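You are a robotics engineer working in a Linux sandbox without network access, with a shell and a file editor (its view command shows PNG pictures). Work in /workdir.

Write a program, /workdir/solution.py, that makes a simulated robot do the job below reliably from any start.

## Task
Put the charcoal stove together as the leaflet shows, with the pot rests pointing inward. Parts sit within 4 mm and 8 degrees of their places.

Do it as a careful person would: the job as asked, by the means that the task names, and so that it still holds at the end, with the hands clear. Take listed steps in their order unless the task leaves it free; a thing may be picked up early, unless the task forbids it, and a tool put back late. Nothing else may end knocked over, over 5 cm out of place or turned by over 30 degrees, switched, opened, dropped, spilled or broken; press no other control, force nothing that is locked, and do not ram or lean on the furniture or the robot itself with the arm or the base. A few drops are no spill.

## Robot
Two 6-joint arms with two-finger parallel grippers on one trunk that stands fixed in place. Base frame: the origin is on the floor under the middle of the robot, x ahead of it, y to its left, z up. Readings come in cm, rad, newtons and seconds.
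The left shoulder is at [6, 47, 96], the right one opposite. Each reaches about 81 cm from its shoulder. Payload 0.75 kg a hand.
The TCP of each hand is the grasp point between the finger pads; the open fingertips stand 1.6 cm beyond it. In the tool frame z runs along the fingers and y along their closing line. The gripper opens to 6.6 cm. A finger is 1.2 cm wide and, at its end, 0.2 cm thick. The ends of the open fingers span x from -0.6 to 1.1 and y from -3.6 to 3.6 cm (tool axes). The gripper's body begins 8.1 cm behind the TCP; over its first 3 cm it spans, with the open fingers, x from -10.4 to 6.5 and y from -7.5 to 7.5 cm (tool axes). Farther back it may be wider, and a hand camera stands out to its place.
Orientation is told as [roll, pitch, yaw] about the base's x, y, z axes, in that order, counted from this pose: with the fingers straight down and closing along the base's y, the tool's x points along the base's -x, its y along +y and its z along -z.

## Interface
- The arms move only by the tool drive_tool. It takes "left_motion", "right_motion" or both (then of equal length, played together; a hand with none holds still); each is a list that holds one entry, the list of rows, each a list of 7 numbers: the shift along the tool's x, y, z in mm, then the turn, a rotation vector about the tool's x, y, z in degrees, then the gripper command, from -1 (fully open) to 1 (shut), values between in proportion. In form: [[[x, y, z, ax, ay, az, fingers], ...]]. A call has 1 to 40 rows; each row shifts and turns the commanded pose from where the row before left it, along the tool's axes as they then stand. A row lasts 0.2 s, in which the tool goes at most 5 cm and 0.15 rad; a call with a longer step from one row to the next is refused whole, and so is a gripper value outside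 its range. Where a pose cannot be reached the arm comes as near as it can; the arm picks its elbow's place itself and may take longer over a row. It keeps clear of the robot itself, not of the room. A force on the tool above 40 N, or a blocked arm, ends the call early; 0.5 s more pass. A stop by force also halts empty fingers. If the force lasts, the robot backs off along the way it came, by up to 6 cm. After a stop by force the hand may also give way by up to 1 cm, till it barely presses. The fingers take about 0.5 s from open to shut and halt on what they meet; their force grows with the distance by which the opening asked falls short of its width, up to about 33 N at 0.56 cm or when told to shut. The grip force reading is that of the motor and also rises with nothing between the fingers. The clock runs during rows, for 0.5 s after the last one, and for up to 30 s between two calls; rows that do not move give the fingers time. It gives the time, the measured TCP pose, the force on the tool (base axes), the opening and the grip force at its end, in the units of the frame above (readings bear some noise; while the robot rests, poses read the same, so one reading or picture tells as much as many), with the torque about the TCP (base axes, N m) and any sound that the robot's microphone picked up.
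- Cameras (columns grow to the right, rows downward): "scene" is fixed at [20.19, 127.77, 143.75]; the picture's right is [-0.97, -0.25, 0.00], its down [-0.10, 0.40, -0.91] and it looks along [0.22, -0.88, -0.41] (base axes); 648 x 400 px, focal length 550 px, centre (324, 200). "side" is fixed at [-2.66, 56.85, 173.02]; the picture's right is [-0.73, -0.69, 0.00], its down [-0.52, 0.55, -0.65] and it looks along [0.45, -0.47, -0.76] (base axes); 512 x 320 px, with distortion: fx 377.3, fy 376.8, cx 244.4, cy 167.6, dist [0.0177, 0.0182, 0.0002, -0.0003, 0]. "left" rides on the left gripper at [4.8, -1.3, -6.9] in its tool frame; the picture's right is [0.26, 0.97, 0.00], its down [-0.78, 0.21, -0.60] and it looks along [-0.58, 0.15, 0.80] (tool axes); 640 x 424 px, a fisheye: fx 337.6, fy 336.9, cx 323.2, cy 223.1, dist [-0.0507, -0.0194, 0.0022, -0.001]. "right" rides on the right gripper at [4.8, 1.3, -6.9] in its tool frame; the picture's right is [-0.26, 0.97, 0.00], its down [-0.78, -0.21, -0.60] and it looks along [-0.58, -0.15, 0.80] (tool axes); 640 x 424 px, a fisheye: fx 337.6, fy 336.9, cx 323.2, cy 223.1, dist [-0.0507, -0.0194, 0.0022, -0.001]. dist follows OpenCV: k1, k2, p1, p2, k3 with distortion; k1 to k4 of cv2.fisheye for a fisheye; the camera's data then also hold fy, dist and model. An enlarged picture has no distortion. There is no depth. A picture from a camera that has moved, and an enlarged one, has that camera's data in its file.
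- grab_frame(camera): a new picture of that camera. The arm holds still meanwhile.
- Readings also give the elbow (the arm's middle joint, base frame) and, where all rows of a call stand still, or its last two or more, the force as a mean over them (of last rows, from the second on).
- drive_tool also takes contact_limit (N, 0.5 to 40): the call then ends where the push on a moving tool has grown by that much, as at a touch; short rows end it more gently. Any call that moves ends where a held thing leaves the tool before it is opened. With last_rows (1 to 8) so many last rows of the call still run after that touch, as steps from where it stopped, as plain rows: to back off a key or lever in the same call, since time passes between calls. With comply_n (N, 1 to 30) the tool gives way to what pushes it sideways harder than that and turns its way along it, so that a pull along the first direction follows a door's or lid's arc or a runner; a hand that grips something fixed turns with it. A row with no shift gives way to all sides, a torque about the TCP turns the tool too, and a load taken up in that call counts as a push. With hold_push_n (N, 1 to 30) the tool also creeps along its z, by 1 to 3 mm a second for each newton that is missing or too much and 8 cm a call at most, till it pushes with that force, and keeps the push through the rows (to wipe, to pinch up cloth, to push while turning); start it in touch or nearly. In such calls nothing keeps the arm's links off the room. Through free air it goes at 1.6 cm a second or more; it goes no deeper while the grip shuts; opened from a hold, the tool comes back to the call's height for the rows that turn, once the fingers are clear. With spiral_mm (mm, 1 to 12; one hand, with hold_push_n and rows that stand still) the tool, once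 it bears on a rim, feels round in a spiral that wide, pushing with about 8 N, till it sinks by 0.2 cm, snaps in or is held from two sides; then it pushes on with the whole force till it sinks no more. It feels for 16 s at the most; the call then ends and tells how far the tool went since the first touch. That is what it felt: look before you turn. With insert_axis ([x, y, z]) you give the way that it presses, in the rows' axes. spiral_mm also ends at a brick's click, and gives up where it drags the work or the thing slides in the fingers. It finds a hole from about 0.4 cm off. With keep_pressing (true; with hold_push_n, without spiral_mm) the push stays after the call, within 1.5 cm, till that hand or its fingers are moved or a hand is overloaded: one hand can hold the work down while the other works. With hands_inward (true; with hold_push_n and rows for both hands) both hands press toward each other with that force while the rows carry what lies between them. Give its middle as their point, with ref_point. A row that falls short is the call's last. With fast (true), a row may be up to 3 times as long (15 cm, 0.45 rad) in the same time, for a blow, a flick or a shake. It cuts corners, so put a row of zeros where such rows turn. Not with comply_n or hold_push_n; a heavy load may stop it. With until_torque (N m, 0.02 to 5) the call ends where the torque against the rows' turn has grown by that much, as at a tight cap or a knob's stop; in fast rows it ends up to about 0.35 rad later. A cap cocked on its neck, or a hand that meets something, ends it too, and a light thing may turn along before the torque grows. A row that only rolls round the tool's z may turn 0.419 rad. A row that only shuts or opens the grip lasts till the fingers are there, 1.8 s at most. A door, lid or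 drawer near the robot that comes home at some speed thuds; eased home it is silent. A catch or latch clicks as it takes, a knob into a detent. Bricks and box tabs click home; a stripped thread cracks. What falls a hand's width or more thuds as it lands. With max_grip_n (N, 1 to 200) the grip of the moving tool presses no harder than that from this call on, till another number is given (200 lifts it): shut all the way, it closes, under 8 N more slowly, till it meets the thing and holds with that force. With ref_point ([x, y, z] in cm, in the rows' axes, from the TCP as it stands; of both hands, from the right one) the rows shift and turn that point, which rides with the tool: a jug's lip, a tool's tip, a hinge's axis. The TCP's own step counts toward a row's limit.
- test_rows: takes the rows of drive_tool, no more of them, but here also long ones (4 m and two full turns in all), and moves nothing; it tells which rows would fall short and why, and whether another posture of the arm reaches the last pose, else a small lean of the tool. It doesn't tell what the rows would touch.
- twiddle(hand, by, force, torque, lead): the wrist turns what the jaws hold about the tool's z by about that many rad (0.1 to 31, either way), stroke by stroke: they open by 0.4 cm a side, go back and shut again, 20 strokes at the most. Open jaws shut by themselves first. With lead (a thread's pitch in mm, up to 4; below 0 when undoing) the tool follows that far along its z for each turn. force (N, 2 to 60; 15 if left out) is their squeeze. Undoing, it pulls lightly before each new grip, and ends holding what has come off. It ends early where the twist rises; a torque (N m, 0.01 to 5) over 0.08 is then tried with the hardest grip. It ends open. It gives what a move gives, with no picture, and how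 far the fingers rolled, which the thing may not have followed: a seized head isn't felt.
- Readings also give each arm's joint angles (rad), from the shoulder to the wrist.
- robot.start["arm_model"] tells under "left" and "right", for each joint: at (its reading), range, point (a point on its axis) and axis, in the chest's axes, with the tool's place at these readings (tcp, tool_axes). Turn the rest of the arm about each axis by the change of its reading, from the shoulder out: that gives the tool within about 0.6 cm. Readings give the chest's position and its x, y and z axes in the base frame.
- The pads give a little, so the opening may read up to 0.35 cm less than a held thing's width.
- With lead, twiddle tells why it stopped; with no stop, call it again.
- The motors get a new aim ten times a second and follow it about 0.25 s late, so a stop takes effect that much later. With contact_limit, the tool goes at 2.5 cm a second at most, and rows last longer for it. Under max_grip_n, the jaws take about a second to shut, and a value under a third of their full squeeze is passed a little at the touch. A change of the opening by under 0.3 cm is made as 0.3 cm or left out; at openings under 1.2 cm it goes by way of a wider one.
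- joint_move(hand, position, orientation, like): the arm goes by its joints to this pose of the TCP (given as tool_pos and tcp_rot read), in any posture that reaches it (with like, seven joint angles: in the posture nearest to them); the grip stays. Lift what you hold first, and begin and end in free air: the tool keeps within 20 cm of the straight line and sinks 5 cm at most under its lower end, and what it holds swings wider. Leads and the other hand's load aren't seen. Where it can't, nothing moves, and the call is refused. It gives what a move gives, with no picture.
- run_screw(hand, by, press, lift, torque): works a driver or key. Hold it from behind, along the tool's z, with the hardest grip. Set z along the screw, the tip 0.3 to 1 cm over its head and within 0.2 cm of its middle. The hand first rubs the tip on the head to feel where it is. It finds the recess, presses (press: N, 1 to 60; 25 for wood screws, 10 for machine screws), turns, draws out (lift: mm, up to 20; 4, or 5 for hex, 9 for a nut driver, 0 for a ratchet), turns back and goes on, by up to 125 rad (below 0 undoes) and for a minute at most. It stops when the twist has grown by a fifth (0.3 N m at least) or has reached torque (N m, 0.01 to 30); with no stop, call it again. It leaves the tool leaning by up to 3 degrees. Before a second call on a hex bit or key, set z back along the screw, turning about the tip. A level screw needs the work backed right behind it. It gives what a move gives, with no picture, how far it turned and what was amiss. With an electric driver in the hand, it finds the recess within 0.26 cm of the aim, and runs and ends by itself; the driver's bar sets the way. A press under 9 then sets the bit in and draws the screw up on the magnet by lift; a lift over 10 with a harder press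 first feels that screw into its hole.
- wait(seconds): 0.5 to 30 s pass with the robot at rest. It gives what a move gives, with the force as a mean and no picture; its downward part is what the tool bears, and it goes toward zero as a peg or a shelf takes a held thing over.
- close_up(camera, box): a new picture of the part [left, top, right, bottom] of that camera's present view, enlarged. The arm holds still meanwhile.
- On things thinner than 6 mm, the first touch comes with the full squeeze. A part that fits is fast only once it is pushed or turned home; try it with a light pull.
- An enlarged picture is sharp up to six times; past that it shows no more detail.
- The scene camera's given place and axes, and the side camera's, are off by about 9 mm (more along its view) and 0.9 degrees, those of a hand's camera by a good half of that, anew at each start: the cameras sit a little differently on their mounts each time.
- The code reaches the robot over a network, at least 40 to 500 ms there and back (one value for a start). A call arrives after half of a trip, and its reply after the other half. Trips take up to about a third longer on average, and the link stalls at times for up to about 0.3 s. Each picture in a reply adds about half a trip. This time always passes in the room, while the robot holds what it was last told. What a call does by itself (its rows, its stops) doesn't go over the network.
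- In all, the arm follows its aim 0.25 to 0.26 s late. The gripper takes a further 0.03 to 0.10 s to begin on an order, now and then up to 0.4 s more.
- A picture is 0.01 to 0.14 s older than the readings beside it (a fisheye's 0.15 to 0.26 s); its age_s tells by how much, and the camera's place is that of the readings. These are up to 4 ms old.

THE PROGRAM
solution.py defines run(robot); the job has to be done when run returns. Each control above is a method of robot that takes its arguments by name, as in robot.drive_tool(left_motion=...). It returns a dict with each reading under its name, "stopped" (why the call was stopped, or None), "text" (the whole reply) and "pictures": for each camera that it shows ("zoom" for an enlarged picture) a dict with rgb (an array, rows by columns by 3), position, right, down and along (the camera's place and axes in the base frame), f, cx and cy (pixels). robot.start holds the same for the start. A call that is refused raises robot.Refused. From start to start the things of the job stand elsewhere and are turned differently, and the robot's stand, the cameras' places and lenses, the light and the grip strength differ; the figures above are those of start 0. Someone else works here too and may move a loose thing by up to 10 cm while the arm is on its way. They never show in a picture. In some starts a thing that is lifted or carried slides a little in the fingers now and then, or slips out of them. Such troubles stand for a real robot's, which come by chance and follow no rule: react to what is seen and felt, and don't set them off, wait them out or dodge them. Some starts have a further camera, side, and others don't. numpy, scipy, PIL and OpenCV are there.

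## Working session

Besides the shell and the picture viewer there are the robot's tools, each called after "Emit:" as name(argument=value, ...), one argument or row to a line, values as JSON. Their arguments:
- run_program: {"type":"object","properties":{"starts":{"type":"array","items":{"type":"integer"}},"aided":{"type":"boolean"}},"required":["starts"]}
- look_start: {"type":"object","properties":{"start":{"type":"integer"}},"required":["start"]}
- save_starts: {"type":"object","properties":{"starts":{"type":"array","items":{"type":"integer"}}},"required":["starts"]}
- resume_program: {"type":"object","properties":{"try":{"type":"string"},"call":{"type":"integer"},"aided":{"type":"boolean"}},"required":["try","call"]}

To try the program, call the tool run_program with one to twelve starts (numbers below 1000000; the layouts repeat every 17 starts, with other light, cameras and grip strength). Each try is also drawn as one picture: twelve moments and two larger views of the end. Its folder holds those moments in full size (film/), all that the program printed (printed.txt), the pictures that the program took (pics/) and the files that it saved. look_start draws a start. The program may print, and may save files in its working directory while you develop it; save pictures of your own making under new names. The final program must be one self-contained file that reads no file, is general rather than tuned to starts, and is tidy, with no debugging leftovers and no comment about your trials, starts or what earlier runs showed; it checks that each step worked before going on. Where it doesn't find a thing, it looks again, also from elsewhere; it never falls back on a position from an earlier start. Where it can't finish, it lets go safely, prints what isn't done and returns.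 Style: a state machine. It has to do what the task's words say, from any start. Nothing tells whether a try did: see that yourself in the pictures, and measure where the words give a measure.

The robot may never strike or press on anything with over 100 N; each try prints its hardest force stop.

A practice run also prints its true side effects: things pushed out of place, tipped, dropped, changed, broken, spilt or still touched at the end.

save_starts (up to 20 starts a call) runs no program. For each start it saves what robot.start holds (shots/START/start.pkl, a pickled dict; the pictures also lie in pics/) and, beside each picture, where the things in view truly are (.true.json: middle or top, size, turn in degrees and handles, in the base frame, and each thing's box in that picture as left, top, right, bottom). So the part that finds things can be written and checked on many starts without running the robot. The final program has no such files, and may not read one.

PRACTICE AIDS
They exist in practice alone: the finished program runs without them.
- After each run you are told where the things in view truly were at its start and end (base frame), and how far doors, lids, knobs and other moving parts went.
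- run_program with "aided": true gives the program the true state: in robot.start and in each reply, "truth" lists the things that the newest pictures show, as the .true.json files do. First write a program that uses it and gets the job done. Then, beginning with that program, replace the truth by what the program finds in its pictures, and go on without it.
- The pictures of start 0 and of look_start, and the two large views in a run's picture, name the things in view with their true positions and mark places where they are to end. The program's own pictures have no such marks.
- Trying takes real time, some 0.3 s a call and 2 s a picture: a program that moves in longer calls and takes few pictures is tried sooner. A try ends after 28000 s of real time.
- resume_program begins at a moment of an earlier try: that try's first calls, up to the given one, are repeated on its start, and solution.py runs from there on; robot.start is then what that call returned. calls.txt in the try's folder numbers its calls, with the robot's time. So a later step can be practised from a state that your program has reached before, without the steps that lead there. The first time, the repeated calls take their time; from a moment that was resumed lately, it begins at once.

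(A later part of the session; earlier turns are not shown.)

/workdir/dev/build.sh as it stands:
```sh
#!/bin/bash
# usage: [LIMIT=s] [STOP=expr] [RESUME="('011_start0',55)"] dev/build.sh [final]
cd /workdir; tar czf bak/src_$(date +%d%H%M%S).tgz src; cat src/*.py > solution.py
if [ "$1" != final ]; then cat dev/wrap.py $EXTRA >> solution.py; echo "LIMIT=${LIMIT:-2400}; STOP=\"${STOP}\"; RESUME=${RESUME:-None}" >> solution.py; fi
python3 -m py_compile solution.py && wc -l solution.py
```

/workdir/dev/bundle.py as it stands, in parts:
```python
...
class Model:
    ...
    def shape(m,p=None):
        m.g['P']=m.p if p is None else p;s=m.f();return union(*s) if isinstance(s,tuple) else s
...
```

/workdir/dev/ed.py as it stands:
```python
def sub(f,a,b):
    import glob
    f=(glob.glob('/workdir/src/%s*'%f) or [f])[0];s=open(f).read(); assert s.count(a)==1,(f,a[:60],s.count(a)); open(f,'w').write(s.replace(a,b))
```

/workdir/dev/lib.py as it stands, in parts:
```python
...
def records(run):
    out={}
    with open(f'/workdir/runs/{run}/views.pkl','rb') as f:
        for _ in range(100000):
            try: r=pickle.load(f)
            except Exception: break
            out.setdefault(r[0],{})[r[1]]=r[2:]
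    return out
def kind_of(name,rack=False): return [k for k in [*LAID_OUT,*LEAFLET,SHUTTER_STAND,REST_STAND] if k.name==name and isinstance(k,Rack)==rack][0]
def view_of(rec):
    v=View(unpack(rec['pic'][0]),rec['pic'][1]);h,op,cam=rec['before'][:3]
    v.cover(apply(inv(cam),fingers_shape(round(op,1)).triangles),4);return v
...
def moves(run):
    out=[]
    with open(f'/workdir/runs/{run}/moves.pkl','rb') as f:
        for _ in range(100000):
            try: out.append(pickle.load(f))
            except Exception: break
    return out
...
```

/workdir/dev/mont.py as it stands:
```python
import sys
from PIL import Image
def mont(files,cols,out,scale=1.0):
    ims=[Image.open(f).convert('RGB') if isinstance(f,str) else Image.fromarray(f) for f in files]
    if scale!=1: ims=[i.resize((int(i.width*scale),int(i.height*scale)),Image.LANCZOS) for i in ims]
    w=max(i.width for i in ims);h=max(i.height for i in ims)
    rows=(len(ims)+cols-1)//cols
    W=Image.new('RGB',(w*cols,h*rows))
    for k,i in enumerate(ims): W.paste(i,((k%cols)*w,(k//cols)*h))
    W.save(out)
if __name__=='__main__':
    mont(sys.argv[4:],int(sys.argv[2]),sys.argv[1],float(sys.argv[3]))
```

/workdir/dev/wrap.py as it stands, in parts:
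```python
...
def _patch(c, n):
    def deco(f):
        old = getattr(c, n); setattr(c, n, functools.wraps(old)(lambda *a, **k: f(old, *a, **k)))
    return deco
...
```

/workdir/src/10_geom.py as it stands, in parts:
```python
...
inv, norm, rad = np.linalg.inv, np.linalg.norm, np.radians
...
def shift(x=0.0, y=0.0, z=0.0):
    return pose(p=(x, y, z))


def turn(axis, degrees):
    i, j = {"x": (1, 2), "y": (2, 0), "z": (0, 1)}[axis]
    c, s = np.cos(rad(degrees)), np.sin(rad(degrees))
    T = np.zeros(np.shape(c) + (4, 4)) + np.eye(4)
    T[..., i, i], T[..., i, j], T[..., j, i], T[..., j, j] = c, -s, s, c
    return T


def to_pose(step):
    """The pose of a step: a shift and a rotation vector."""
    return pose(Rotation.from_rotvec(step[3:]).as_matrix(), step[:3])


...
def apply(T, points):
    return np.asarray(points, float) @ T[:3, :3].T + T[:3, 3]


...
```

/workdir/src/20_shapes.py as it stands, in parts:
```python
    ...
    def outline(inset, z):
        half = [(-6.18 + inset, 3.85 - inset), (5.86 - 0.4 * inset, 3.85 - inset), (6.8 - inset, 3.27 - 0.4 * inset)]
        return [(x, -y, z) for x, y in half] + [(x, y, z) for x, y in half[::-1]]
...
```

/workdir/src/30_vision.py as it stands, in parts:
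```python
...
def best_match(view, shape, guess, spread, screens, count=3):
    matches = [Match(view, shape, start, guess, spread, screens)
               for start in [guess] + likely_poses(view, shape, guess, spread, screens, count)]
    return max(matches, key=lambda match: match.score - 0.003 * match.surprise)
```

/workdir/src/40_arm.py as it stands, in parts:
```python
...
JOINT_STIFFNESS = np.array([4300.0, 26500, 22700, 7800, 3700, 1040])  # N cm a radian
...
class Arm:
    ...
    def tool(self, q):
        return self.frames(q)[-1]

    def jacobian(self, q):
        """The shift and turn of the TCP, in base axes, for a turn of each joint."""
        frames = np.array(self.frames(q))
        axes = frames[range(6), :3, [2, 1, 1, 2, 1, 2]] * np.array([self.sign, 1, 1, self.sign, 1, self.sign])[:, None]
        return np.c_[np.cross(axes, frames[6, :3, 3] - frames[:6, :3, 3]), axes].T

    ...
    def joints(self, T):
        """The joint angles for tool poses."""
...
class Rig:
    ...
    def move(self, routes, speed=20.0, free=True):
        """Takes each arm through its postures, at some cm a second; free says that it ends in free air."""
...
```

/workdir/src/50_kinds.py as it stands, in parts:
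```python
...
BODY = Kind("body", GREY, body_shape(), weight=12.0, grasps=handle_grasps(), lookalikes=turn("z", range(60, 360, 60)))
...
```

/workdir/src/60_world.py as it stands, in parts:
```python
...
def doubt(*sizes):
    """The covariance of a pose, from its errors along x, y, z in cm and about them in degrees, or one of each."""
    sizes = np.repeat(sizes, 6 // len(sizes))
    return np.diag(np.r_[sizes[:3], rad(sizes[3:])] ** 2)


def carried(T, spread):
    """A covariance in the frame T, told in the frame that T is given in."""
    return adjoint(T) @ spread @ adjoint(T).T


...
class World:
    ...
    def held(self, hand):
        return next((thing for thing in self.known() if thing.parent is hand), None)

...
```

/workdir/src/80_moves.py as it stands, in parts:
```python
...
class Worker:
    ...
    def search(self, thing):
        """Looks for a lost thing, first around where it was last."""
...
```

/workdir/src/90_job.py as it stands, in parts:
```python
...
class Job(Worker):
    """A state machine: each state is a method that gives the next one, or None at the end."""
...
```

View /workdir/pics/a.png

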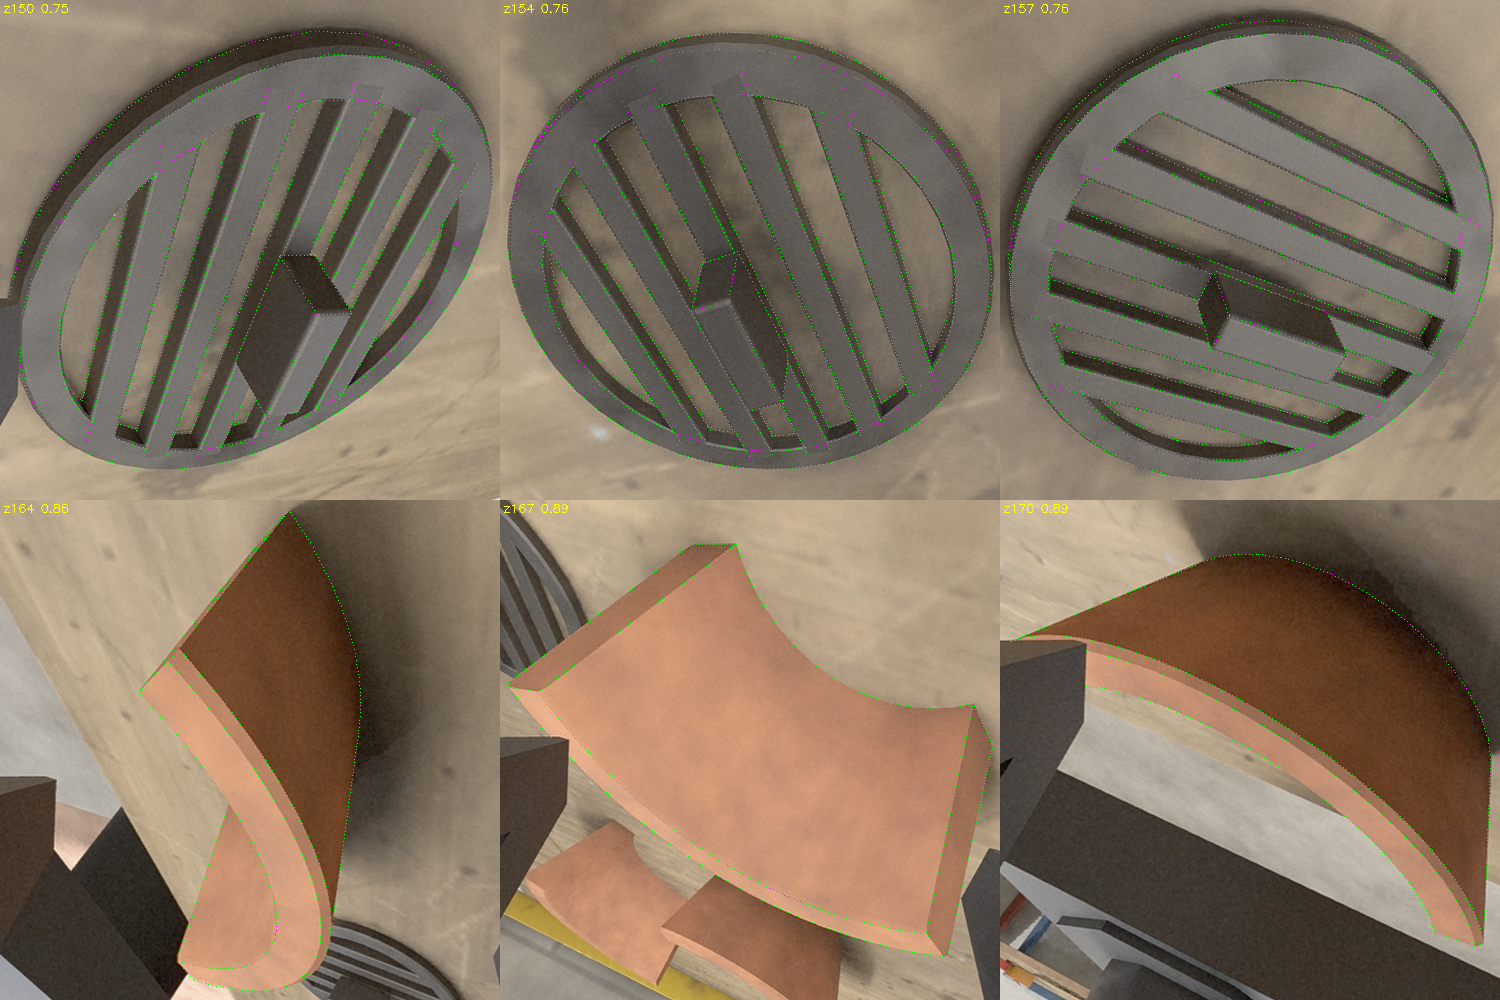

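```bash
cd /workdir/dev; timeout 500 python3 b_parts.py save "pot rest" shutter grate lining > /dev/null; python3 - <<'E'
from ed import sub
sub('20','11.35 * 10','113.5')
sub('30','''        self.weights = np.where(outline[i], 1.0, 0.5)
''','''        self.weights = np.where(outline[i], 1.0, 0.5)
        self.vagueness = (0.012 + 0.4 * shape.rounding[i] * ~outline[i]) * norm(self.across[:, :3], axis=1)
''')
sub('30','''            for width in np.geomspace(reach / 2, max(reach / 5, 0.8), 6):
                pull = strengths * np.exp(-0.5 * ((offsets - (J @ step)[:, None]) / width) ** 2)
''','''            for width in np.hypot(np.geomspace(reach / 2, max(reach / 5, 0.75), 6)[:, None], trace.vagueness):
                pull = strengths * bell(offsets - (J @ step)[:, None], width)
''')
sub('30','''(strengths * np.exp(-0.5 * ((offsets - (J @ step)[:, None]) / 1.3) ** 2)).max(1)''','''(strengths * bell(offsets - (J @ step)[:, None], np.hypot(1.25, trace.vagueness))).max(1)''')
sub('30','''class View:''','''def bell(offsets, widths):
    return np.exp(-0.5 * (offsets / widths[:, None]) ** 2)


class View:''')
E
sed -n 5,62p ../src/20_shapes.py
cat > a_bias.py <<'E'
from lib import *
NAMES={'shutter':'air shutter','ash pan':'ash pan','grate':'cast grate','lining':'clay lining','pot rest':'pot rest'}
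import re
for run in sys.argv[1:]:
    R=records(run);held={int(l.split()[0]):re.search(r'see . (.*) True',l)[1] for l in open(f'/workdir/runs/{run}/log.txt') if 'grip[' in l and 'True' in l};b=None;E={};last={}
    for n in sorted(R):
        tr=R[n]['pic'][2];b=([t for t in tr if t['name']=='stove body'] or [b])[0]
        if n not in held: last={};continue
        kn=held[n];K=kind_of(kn);h,op,cam,H,things=R[n]['after'];v=view_of(R[n]);i=min((j for j,t in enumerate(things) if t[0]==kn),key=lambda j:norm(apply(things[j][2],K.middle)))
        sc=lambda j:np.concatenate([apply(t,kind_of(k,r).shape.triangles) for jj,(k,r,t) in enumerate(things) if jj!=j])
        g=last.get(kn,R[n]['before'][4][i][2]);a=best_match(v,K.shape,g,carried(inv(cam@g),doubt(.15,2) if not last else doubt(.03,.3)),sc(i),6);last.setdefault(kn,a.pose);things[i]=(kn,False,a.pose)
        B=best_match(v,BODY.shape,things[0][2],carried(inv(cam@things[0][2]),doubt(.15,.6)),sc(0))
        c=[t for t in tr if t['name']==NAMES[kn]];m=apply(inv(B.pose)@a.pose,K.middle)
        if not c or B.score<.5 or B.length<500: continue
        TB=inv(shift(*b['centre'])@turn('z',b['yaw']+90)@shift(.5,0,-7.3));t=min((apply(TB,t['centre']) for t in c),key=lambda t:norm(t-m));E.setdefault(kn,[]).append(np.r_[m-t,a.score,B.score])
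    for k,e in E.items(): print(run,k,len(e),np.median(e,0),np.std(e,0))
E
timeout 550 python3 a_bias.py 014_start1 014_start4 014_start9 013_start1 013_start4
```

```text
def body_shape():
    """The origin is on the bench under the axis; the mouth faces -x."""
    shell = lathe([(10.21, 1.8), (10.21, 2.2), (10.17, 2.2), (8.05, 8.69), (10.06, 14.28), (10.32, 14.5), (10.32, 14.61),
                   (10.25, 14.72), (10.1, 14.79), (10.0, 14.45), (7.79, 8.61), (5.97, 8.61), (6.07, 8.05), (5.02, 8.05),
                   (5.02, 1.8)]).smoothed(lambda x, y, z: z > 14)
    pieces = [shell.without_edges(lambda x, y, z: (z < 7) & ((np.hypot(x, y) < 6) | (x < 0) & (abs(y) < 5))),
              box((-12.27, -8), 4.42, (5.88, 6.17), 0.04), box((-13.1, -8), 5.18, (1.8, 2.2), 0.04)]
    cheek = [box((-12.27, -8), (4.15, 4.42), (2.2, 5.88)).without_edges(),
             box((-13.1, -12.8), (4.2, 5.18), (2.2, 6.17), 0.06),
             box((-12.8, -12.27), (4.92, 5.18), (2.2, 6.17), 0.06),
             box((-12.27, -12.01), (4.2, 5.18), (2.2, 6.17), 0.06)]
    leg = np.array([(2.93, 9.23, 12.35), (2.93, 12.53, 11.48), (2.52, 13.21, 11.35), (1.94, 13.58, 11.28)])
    side = union(*cheek, bent_rod(np.r_[leg, leg[::-1] * (-1, 1, 1)], 0.29))
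    socket = loft([[(11.26 + x * half, y * half, z) for x, y in ((-1, -1), (1, -1), (1, 1), (-1, 1))]
                   for half, z in ((0.83, 11.33), (0.83, 14.68), (0.74, 14.68), (0.54, 14.29))])
    rib = loft([[(6.86, y, 8.61), (8.67, y, 13.69), (9.88, y, 14.62), (7.74, y, 8.61)] for y in (-0.19, 0.19)])
    third = union(socket, rib, spindle([(0.7, 0), (0.7, 1.8)], 12).at(shift(8.07)))
    return union(*pieces, side, side.mirrored(), *(third.at(turn("z", a)) for a in (0, 120, 240)))


def pan_shapes():
    """The tray and its knob, which faces -x."""
    def outline(inset, z):
        half = [(-6.18 + inset, 3.85 - inset), (5.86 - 0.4 * inset, 3.85 - inset), (6.8 - inset, 3.27 - 0.4 * inset)]
        return [(x, -y, z) for x, y in half] + [(x, y, z) for x, y in half[::-1]]
    floor = loft([outline(0, 0), outline(0, 0.25)]).without_edges(lambda x, y, z: z > 0)
    walls = loft([outline(0, 0.25), outline(0, 2.38), outline(0.27, 2.38), outline(0.27, 0.29)])
    knob = spindle([(0.8, -10.4), (1.1, -10.1), (1.1, -8.2), (0.89, -8.0), (0.4, -8.0), (0.4, -6.18)])
    return union(floor, walls), knob.at(shift(z=1.27) @ turn("y", 90))


def shutter_shapes():
    """The plate, across x, and its knob."""
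    outline = [(0.6, 2.2), (0.6, 0.3), (0.9, 0), (4.39, 0), (4.7, 0.47), (4.7, 2.2)]
    leg = loft([[(x, y, z) for y, z in outline] for x in (-0.15, 0.15)]).without_edges(lambda x, y, z: z > 2)
    plate = box(0.15, 4.7, (2.2, 5.61), 0.03).without_edges(lambda x, y, z: z < 3)
    notch = box(0.15, 0.6, (2.15, 5), 0.03).without_edges(lambda x, y, z: z > 3)
    return union(plate, notch, leg, leg.mirrored()), box(0.69, 1.08, (5.64, 7.4), 0.17)


def grate_shape():
    """The bars and the lug run along y."""
    bars = [box((x - 0.37, x + 0.37), np.sqrt(5.3 ** 2 - x * x), (0, 0.65), 0.06)
            .without_edges(lambda x, y, z: abs(y) > 1) for x in 1.72 * np.arange(-2, 3)]
    ring = lathe([(5.0, 0), (5.8, 0), (5.8, 0.65), (5.0, 0.65)], steps=32)
    return union(ring, box(0.49, 1.6, (0.65, 2.46), 0.11), *bars)


def lining_shape():
    """The origin is on the cone's axis; the lining lies about +x."""
    return lathe([(5.68, 0), (7.58, 0), (10.25, 7.39), (10.05, 7.6), (8.63, 7.59)], 113.5, 16)


def rest_shape():
    """The origin is the peg's tip; the arm points along -x."""
    return union(box(0.49, 0.49, (0, 5.04), 0.09), box((-5.6, 0.49), 0.6, (5.04, 6.4), 0.1))


014_start1 ash pan 5 [-0.05 -0.03  0.07  0.75  0.81] [0.08 0.12 0.23 0.11 0.05]
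014_start1 shutter 13 [-0.1   0.02  0.09  0.78  0.74] [0.05 0.04 0.08 0.01 0.01]
014_start1 grate 5 [-0.01 -0.09  0.    0.71  0.83] [0.01 0.03 0.04 0.01 0.02]
014_start1 lining 30 [ 0.03 -0.01  0.16  0.83  0.81] [0.13 0.11 0.09 0.04 0.06]
014_start1 pot rest 32 [ 0.03 -0.03  0.21  0.67  0.78] [0.06 0.13 0.13 0.12 0.02]
014_start4 ash pan 4 [-0.03  0.04  0.06  0.76  0.79] [0.21 0.05 0.01 0.03 0.07]
014_start4 shutter 12 [-0.18 -0.01  0.24  0.63  0.73] [0.03 0.03 0.05 0.09 0.02]
013_start1 ash pan 14 [-0.08  0.01  0.27  0.57  0.81] [0.09 0.13 0.5  0.14 0.05]
013_start1 shutter 8 [-0.14  0.07  0.18  0.79  0.76] [0.03 0.04 0.06 0.01 0.02]
013_start4 ash pan 6 [-0.21  0.15  0.9   0.43  0.92] [0.04 0.07 0.26 0.06 0.01]
013_start4 shutter 36 [-0.42 -0.04  0.74  0.31  0.74] [0.05 0.05 0.11 0.03 0.01]
```

```bash
cd /workdir; cat > dev/x_fine.py <<'E'
WIG = [0]
@_patch(Arm, 'rows')
def _(old, arm, path):
    r = old(arm, path)
    if WIG[0]:
        s = -WIG[0] * arm.sign * (1 if arm.heading[5] >= 0 else -1); f = r[-1][6]
        r += [[0, 0, 0, 0, 0, s, f], [0, 0, 0, 0, 0, -s, f]]
    return r
def survey(J):
    rng = np.random.default_rng(1); res = {}; arm = J.rig.arms[0]
    for T0 in (shift(41, 0, 101) @ turn('y', 160), shift(44, -20, 101) @ turn('z', 70) @ turn('y', 180), shift(32, -5, 101) @ turn('z', -100) @ turn('y', 170)):
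        for mode in ('tiny', 'again', 'wiggle', 'tinywig') * 2:
            WIG[0] = 1.5 * ('wig' in mode); T = shift(*rng.normal(0, .5, 3)) @ T0
            J.rig.move({arm: [arm.joints(shift(-5, -12, 6) @ T), arm.joints(shift(-1.5, 0, 3) @ T)]})
            e = []
            for k in range(4):
                T = to_pose(np.r_[rng.normal(0, .03, 3), 0, 0, 0]) @ T @ to_pose(np.r_[0, 0, 0, rng.normal(0, .002, 3)])
                q = arm.joints(T); d = arm.joints(shift(z=-.7) @ T) - q
                J.rig.move({arm: [q] if 'tiny' in mode else [q - d - .004 * np.sign(d), q]}, 4)
                e.append(apply(arm.read_pose - T, (0, 0, 7)))
            T = shift(z=-.7) @ T; J.rig.move({arm: [arm.joints(T)]}, 4, False); e.append(apply(arm.read_pose - T, (0, 0, 7)))
            e.append(e[-1] - e[-2]); res.setdefault(mode, []).append(e)
    for m, e in res.items(): e = np.array(e); print(m, 'beside', np.sqrt((e[..., :2] ** 2).sum(-1).mean(0)), 'z', np.sqrt((e[..., 2] ** 2).mean(0)))
Job.survey = survey
E
LIMIT=1500 EXTRA=dev/x_fine.py dev/build.sh
```

```text
1924 solution.py
```

Emit:
run_program(
  starts=[4,9],
  aided=true,
)

```text
start 4: the program ran to its end; ended at 244 s after 104 calls; force stops 0; side effects: none; picture: runs/018_start4/film.png
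truly, at the start (base frame, cm): ash pan middle [38.6, -22.0, 75.2], turned -105.0 degrees; air shutter middle [37.0, -35.0, 78.9], turned -90.0 degrees; cast grate middle [35.0, 22.4, 75.2], turned 177.0 degrees; clay lining middle [60.6, 22.7, 77.8], turned -67.0 degrees; clay lining middle [55.0, 39.2, 77.8], turned 134.0 degrees; clay lining middle [35.0, 39.8, 77.8], turned -20.0 degrees; pot rest middle [53.4, -24.0, 78.5], turned 0.0 degrees; pot rest middle [53.4, -30.0, 78.5], turned 0.0 degrees; pot rest middle [53.4, -36.0, 78.5], turned 0.0 degrees; stove body middle [53.5, 0.0, 81.3], turned -90.0 degrees
truly, at the end (base frame, cm): ash pan middle [38.6, -22.0, 75.2], turned -105.0 degrees; air shutter middle [37.0, -35.0, 78.9], turned -90.0 degrees; cast grate middle [35.0, 22.4, 75.2], turned 177.0 degrees; clay lining middle [60.6, 22.7, 77.8], turned -67.0 degrees; clay lining middle [55.0, 39.2, 77.8], turned 134.0 degrees; clay lining middle [35.0, 39.8, 77.8], turned -20.0 degrees; pot rest middle [53.4, -24.0, 78.5], turned 0.0 degrees; pot rest middle [53.4, -30.0, 78.5], turned 0.0 degrees; pot rest middle [53.4, -36.0, 78.5], turned 0.0 degrees; stove body middle [53.5, 0.0, 81.3], turned -90.0 degrees
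Trouble: right hand out of reach, approached as far as the arm can
Not fitted: ash pan, shutter, grate, lining, lining, lining, pot rest, pot rest, pot rest

start 9: the program ran to its end; ended at 351 s after 144 calls; force stops 0; side effects: none; picture: runs/018_start9/film.png
truly, at the start (base frame, cm): ash pan middle [32.2, -14.2, 75.2], turned 178.0 degrees; air shutter middle [37.0, -35.0, 78.9], turned -90.0 degrees; cast grate middle [33.7, 22.1, 75.2], turned -81.0 degrees; clay lining middle [59.7, 24.5, 77.8], turned 103.0 degrees; clay lining middle [62.4, 38.6, 77.8], turned -96.0 degrees; clay lining middle [36.4, 46.2, 77.8], turned 158.0 degrees; pot rest middle [53.4, -24.0, 78.5], turned 0.0 degrees; pot rest middle [53.4, -30.0, 78.5], turned 0.0 degrees; pot rest middle [53.4, -36.0, 78.5], turned 0.0 degrees; stove body middle [53.5, 0.0, 81.3], turned -90.0 degrees
truly, at the end (base frame, cm): ash pan middle [32.2, -14.2, 75.2], turned 178.0 degrees; air shutter middle [37.0, -35.0, 78.9], turned -90.0 degrees; cast grate middle [33.7, 22.1, 75.2], turned -81.0 degrees; clay lining middle [59.7, 24.5, 77.8], turned 103.0 degrees; clay lining middle [62.4, 38.6, 77.8], turned -96.0 degrees; clay lining middle [36.4, 46.2, 77.8], turned 158.0 degrees; pot rest middle [53.4, -24.0, 78.5], turned 0.0 degrees; pot rest middle [53.4, -30.0, 78.5], turned 0.0 degrees; pot rest middle [53.4, -36.0, 78.5], turned 0.0 degrees; stove body middle [53.5, 0.0, 81.3], turned -90.0 degrees
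tiny beside [0.27 0.22 0.21 0.15 0.15 0.21] z [0.3  0.33 0.43 0.17 0.28 0.36]
again beside [0.27 0.2  0.06 0.07 0.1  0.14] z [0.47 0.15 0.31 0.48 0.43 0.63]
wiggle beside [0.3  0.19 0.19 0.09 0.1  0.18] z [0.66 0.29 0.52 0.52 0.18 0.43]
tinywig beside [0.2  0.11 0.09 0.18 0.13 0.23] z [0.21 0.26 0.19 0.24 0.22 0.27]
Not fitted: ash pan, shutter, grate, lining, lining, lining, pot rest, pot rest, pot rest
```

```bash
cd /workdir/dev; cat > t.py <<'E'
from lib import *
M=moves('018_start9');A=ARMS['right'];f=lambda a:' '.join('%3d'%round(x) for x in a)
for i,(n,name,q0,lag,tq,cq,q,hd,load,a,F,Tq) in enumerate(M):
    if i%48==0: print('q',tq)
    if i%48//6 in(1,2) and i%6: print(i,'hd',''.join('+' if h>.9 else '-' if h<-.9 else '.' for h in hd),'cmd-q',f(1e3*(cq-q)),'| q-t',f(1e3*(q-tq)),'| sag',f(1e3*lag[:,0]),'| play',f(1e3*lag[:,1]),'|',f(10*(A.tool(q)-A.tool(tq))[:3,3]))
E
python3 t.py; tail -4 ../runs/018_start4/log.txt | cut -c1-100
```

```text
q [ 1.06  0.91  0.2  -0.31  1.84  0.94]
7 hd --++-+ cmd-q  -6 -53  64   6 -30  14 | q-t   2 -16   0   0 -16  14 | sag   0 -50  39   5 -35  21 | play   4  19  25   1  11   7 |   0   3  10
8 hd --++-+ cmd-q  -6 -27  20   3 -17   4 | q-t   0 -26  44   2 -14  11 | sag  -2 -39  40   5 -24  12 | play   4  14  25   1   6   3 |  -3  -3   1
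9 hd .-++-+ cmd-q  -5 -32  48   4 -27   9 | q-t   1   0  -7   0   8  -3 | sag  -2 -21  19   3 -15   5 | play   4  12  22   1   5   2 |  -1   0   2
10 hd --++-+ cmd-q  -6 -35  54   3 -29  11 | q-t  -1   3  -7   0   3  -2 | sag  -3 -21  24   3 -21   7 | play   4  12  22   1   5   2 |   1   0   1
11 hd .-+.-+ cmd-q   0 -44  42   5 -21   9 | q-t   0   9  10  -2  -7   1 | sag  -2 -23  30   3 -23   8 | play   4  12  23   1   6   2 |   1   0  -8
13 hd --++-+ cmd-q  -3 -42  45   0 -17  10 | q-t  -3 -19  27   7 -38   8 | sag  -2 -50  50   7 -50  17 | play   4  11  22   0   5   2 |   2   2   4
14 hd +-++-+ cmd-q   4 -27  38  -1 -23  14 | q-t  -1 -15   8   3  -8  -3 | sag   0 -37  32   2 -31  11 | play   3   5  14   0   0   0 |   0   0   6
15 hd .+-.++ cmd-q   3 -24  47   0 -30  18 | q-t   0   3 -33  -1   5  -4 | sag   1 -26  26   0 -25  13 | play   4   4  13   0   0   0 |   2   2   9
16 hd .-++-+ cmd-q   0 -45  43   0 -21  14 | q-t   0  15   6   0  -7   3 | sag   1 -27  45   0 -28  17 | play   4   3   4   0   0   0 |   1   1 -10
17 hd .-+.-+ cmd-q   0 -43  42   1 -22  14 | q-t   0   1   2   0  -1   1 | sag   1 -36  42   0 -24  15 | play   4   7   3   0   0   0 |   0   0  -1
q [ 0.64  0.32  1.21  0.    1.61 -0.58]
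55 hd -++--. cmd-q  -3   3  13  -6  -5   4 | q-t  -3  -2  -4   3   2   1 | sag  -1  -6   1  -2  -1   3 | play   4   7   8   1   3   3 |   1   0   2
56 hd +++.-- cmd-q   5  -1  19  -2  -8  -1 | q-t  -2   4  -7  -2   3   0 | sag   0  -4   3  -4  -2   2 | play   3   7   9   1   3   3 |   2   0   0
57 hd .+++-- cmd-q   4  -9  21   0 -11  -4 | q-t   0   9  -4  -2   4   3 | sag   1  -7   7  -3  -3   2 | play   4   6  10   1   4   3 |   1   0  -3
58 hd .+++-- cmd-q  -1 -13  20   1 -11  -1 | q-t   1   8   0  -1   2  -2 | sag   1 -11   9  -2  -5   1 | play   4   6  10   2   4   4 |   0   0  -4
59 hd .-+.-+ cmd-q  -1 -28  21  -4 -11   5 | q-t   0   6  -2   4   0   0 | sag   1 -16   9  -2  -6   2 | play   4   5  10   2   4   4 |   0   1  -3
61 hd -++--+ cmd-q  -2   2  10  -8  -1   8 | q-t  -1  -1   6   1  -7  -2 | sag   1  -4   5  -5  -4   2 | play   4   5  10   2   4   4 |   0   0  -1
62 hd +++--+ cmd-q   6  -3  17  -6  -7   8 | q-t  -1   5  -6  -2   5  -1 | sag   2  -3   2  -5   0   4 | play   4   5   9   2   2   4 |   1   0   0
63 hd .+++-- cmd-q   1  -4   9  -3   1  -7 | q-t   1   3   6   1  -6   7 | sag   2  -6   6  -4  -3   4 | play   4   5   9   2   3   4 |   0   0  -3
64 hd .+++-- cmd-q  -1  -4   6  -5   0  -1 | q-t   1   1   5   2  -2  -5 | sag   2  -8   2  -5   1   0 | play   4   5   9   2   2   6 |  -1   0  -2
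65 hd ..+--+ cmd-q  -1  -7   9  -5  -2  12 | q-t   0   0  -1  -3   2  -3 | sag   2  -9  -1  -6   2   3 | play   4   5   9   1   2   6 |   0   0   0
q [ 1.05  0.68  0.63 -0.06  2.    2.78]
103 hd --++-+ cmd-q  -7 -49  53   7 -26   4 | q-t   1  17 -18  -1   5   2 | sag  -2 -19  23   6 -14  -1 | play   4  13  12   1   7   7 |   1   2  -4
104 hd .-++-+ cmd-q  -2 -35  30   7 -12   6 | q-t  -1 -13  22   0 -14  -2 | sag  -3 -29  34   7 -17  -3 | play   4  18  18   1   8   7 |   0  -1   0
105 hd .-++-+ cmd-q  -1 -27  40   7 -17   7 | q-t   0 -11  -4   0   2  -1 | sag  -3 -22  20   6  -9  -1 | play   4  17  15   1   7   7 |   0  -1   7
106 hd .+++-+ cmd-q  -3 -18  41   9 -21   3 | q-t   0  21  -2  -2   4   3 | sag  -3 -13  23   7 -10   0 | play   4  16  16   1   7   7 |   0   0 -10
107 hd .-++-. cmd-q  -3 -35  30   8 -10   0 | q-t   0   0  10   1 -10  -8 | sag  -3 -25  24   8 -13  -3 | play   4  10  16   1   7   7 |   0   1  -3
109 hd --++-+ cmd-q  -4 -38  37   3 -11   7 | q-t   0  -1  29   4 -23   8 | sag   0 -29  50   6 -27   8 | play   4  10  15   1   7   7 |   0   1  -8
110 hd .-++-+ cmd-q  -1 -29  18   5  -7  11 | q-t   1  -9  20  -1  -6  -2 | sag   0 -28  33   3 -13   2 | play   4  10   6   1   0   7 |  -1  -2  -1
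111 hd --++-+ cmd-q  -5 -24  29   7 -12  10 | q-t   1  -7  -7  -2   3   1 | sag   0 -22  19   4  -9   3 | play   4   9   4   1   0   7 |   0   0   5
112 hd .++..+ cmd-q  -1 -18  31   5 -19   5 | q-t  -1   9  -4   0   8   5 | sag  -1 -17  23   5 -11   3 | play   4   8   4   1   0   7 |   0  -1  -3
113 hd .-+.-- cmd-q   1 -38  35   8 -13   2 | q-t   0  10  -5  -2  -2  -8 | sag  -1 -22  26   5 -15   0 | play   4   6   4   1   0   7 |   1   1  -4
103 242s !! drive_tool time: 242.2 | left_tool_pos: [27.74, 8.34, 107.89] | left_tcp_rot: [0.017, 0.
104 243s !! joint_move time: 243.3 | left_tool_pos: [27.74, 8.34, 107.89] | left_tcp_rot: [0.017, 0.
104 243s STATE recover (169 real 1 cpu)
104 243s END (169 real 1 cpu)
```

```bash
cd /workdir/dev; cat > mv.py <<'E'
from lib import *
f=lambda a:' '.join('%3d'%round(x) for x in a)
for n,name,q0,lag,tq,cq,q,hd,load,a,F,Tq in moves(sys.argv[1]):
    A=ARMS[name]
    if int(sys.argv[2])<=n<=int(sys.argv[3]):
        tau=-A.jacobian(q).T@np.r_[F,100*np.array(Tq)]/JOINT_STIFFNESS
        print(n,''.join('+' if h>.9 else '-' if h<-.9 else '.' for h in hd[:5]),'dq',f(np.clip(1e3*(q-q0),-99,99)[[0,1,2,4]]),'|cmd-q',f(1e3*(cq-q)[[0,1,2,4]]),'|tau',f(1e3*tau[[0,1,2,4]]),'|q-t',f(1e3*(q-tq)[[0,1,2,4]]),'|play',f(1e3*lag[[0,1,2,4],1]),'|',f(10*apply(A.tool(q)-A.tool(tq),(0,0,7))))
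E
python3 mv.py 014_start1 102 127;  python3 mv.py 014_start1 321 345
```

```text
102 +++-- dq  99  99 -99  33 |cmd-q   3 -14  39 -22 |tau  10   2   2   2 |q-t   3  13 -22  10 |play   5  13   6   1 |   1   2  -1
104 -+--- dq -28  35  -3 -48 |cmd-q  -3 -11  24 -16 |tau   0  -3  -4 -14 |q-t  -4  -4   3  -6 |play   5  13   6   1 |   3  -1   2
106 +++.- dq   3   9   9  -9 |cmd-q   6 -13  38 -20 |tau  10   1   1  -1 |q-t  -2   1   0   2 |play   3  13   7   1 |   1  -1  -1
108 +-+-- dq   0   0   7  -2 |cmd-q   8 -41  36 -21 |tau  -6  -1   6  43 |q-t  -3   3   2   2 |play   4  13   7   1 |   0  -2  -3
110 +-.-- dq   2  -3   0  -7 |cmd-q   8 -41  29 -16 |tau -12  -2   5  39 |q-t  -1   0   1  -4 |play   5  14   7   1 |   0   1   0
112 ...-+ dq   2  -1  13  -8 |cmd-q   6 -35  21  -6 |tau -17  -2   6  43 |q-t   1   0  12 -11 |play   5  14   7   1 |  -1  -1  -4
114 ..-.+ dq   1   0  -3  17 |cmd-q   1 -25  11 -12 |tau   8  -7  -8 -22 |q-t   1   0   9   6 |play   5  14   7   6 |  -2  -4  -3
116 ..-+- dq   0   0 -15  -1 |cmd-q   1 -30  20 -24 |tau   2  -5  -6 -16 |q-t   1   0  -6   6 |play   5  14   9   5 |  -1   1   2
118 ..+-- dq   0   0  13 -13 |cmd-q  -1 -28  27 -15 |tau   1   2   6  31 |q-t   1   0   7  -8 |play   5  14   8   6 |   0   0  -2
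120 .++.- dq   0   6   8 -16 |cmd-q  -1 -10  30 -19 |tau  -1  -1  -1  -2 |q-t   1  -3  -2   1 |play   5  14   6   5 |   0   1   2
122 .++.- dq   0   2  11 -11 |cmd-q   1 -13  22  -9 |tau  -4   1   3  13 |q-t   0   1   7  -9 |play   5  14   6   5 |   0   0  -2
124 .++-- dq   0   9  23 -38 |cmd-q   1  -7  24 -10 |tau   4   2   2   3 |q-t   0  -6   4  -8 |play   5  14   6   5 |   1   1   2
126 .++-- dq   0  20  23 -31 |cmd-q   1 -10  21 -15 |tau   1  -2  -5 -19 |q-t   0  -3   8  -3 |play   5  14   6   5 |   0  -2  -1
321 +-+++ dq  99 -99  99  46 |cmd-q   7 -20   7  -2 |tau   4  -1   4  24 |q-t  -1 -14   2  -2 |play   4  17   5   1 |   2  -2   5
323 ++++- dq  13  56  45 -80 |cmd-q   8   5   4   0 |tau   7   0   1   3 |q-t  -2   8   3  -3 |play   4  17   5   1 |   0  -1  -4
325 .-++- dq  -1  -3   9 -14 |cmd-q   1 -23   9  -5 |tau   8  -3   4  27 |q-t   0   1  -4   4 |play   4  14   4   0 |   0   1   1
327 --++- dq -28 -38  74 -97 |cmd-q   0 -19   5  -2 |tau  12  -1   4  19 |q-t  -1  -3   3  -1 |play   4  14   5   1 |   1  -2   0
329 ++-++ dq   2  16  -5  12 |cmd-q  10   0  -9  -3 |tau   3  -4  -8 -24 |q-t  -2   8   5   2 |play   4  14   5   1 |  -2  -1  -5
331 +---+ dq   4  -6  -3   2 |cmd-q   7 -20 -18   3 |tau   8  -7  -7  -8 |q-t   2  -2   9  -6 |play   4  12   7   0 |  -1  -1  -2
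333 .+-.+ dq  -1   1  -5   1 |cmd-q   1   4 -19   5 |tau -11  -3  -8 -27 |q-t   0  -2   5  -5 |play   4  11   9   1 |   0   0  -1
335 .++.- dq   1   5  10 -19 |cmd-q   6  11   6  -5 |tau   6  11   6 -13 |q-t   0  -7  -4   5 |play   4  12   9   2 |   1   0   4
337 .---+ dq   1  -6 -36  49 |cmd-q   7 -20 -14   2 |tau   4  -5  -3   4 |q-t   0   0  -3   1 |play   4  12   9   2 |   0   1   1
339 +++-- dq   3  10  13 -17 |cmd-q   6   1   3  -1 |tau   2   0   1   4 |q-t   2   2   0   0 |play   4  12   9   2 |  -1   1  -1
341 --++- dq -25 -31  61 -80 |cmd-q   6 -22   4  -6 |tau  24  -2   3  16 |q-t  -6   2  -1   5 |play   4  11   9   1 |   2  -4  -1
343 .-++- dq  -3  -3   5  -5 |cmd-q  12 -21   3  -9 |tau  31  -2   1  11 |q-t  -4  -1   1   5 |play   2  11   9   2 |   1  -4  -1
345 ..++- dq  -6  -1   4  -4 |cmd-q  14  -7   1 -11 |tau  29  -2  -4  -8 |q-t  -6  -1   2   4 |play   3  11   9   2 |   1  -3   0
```

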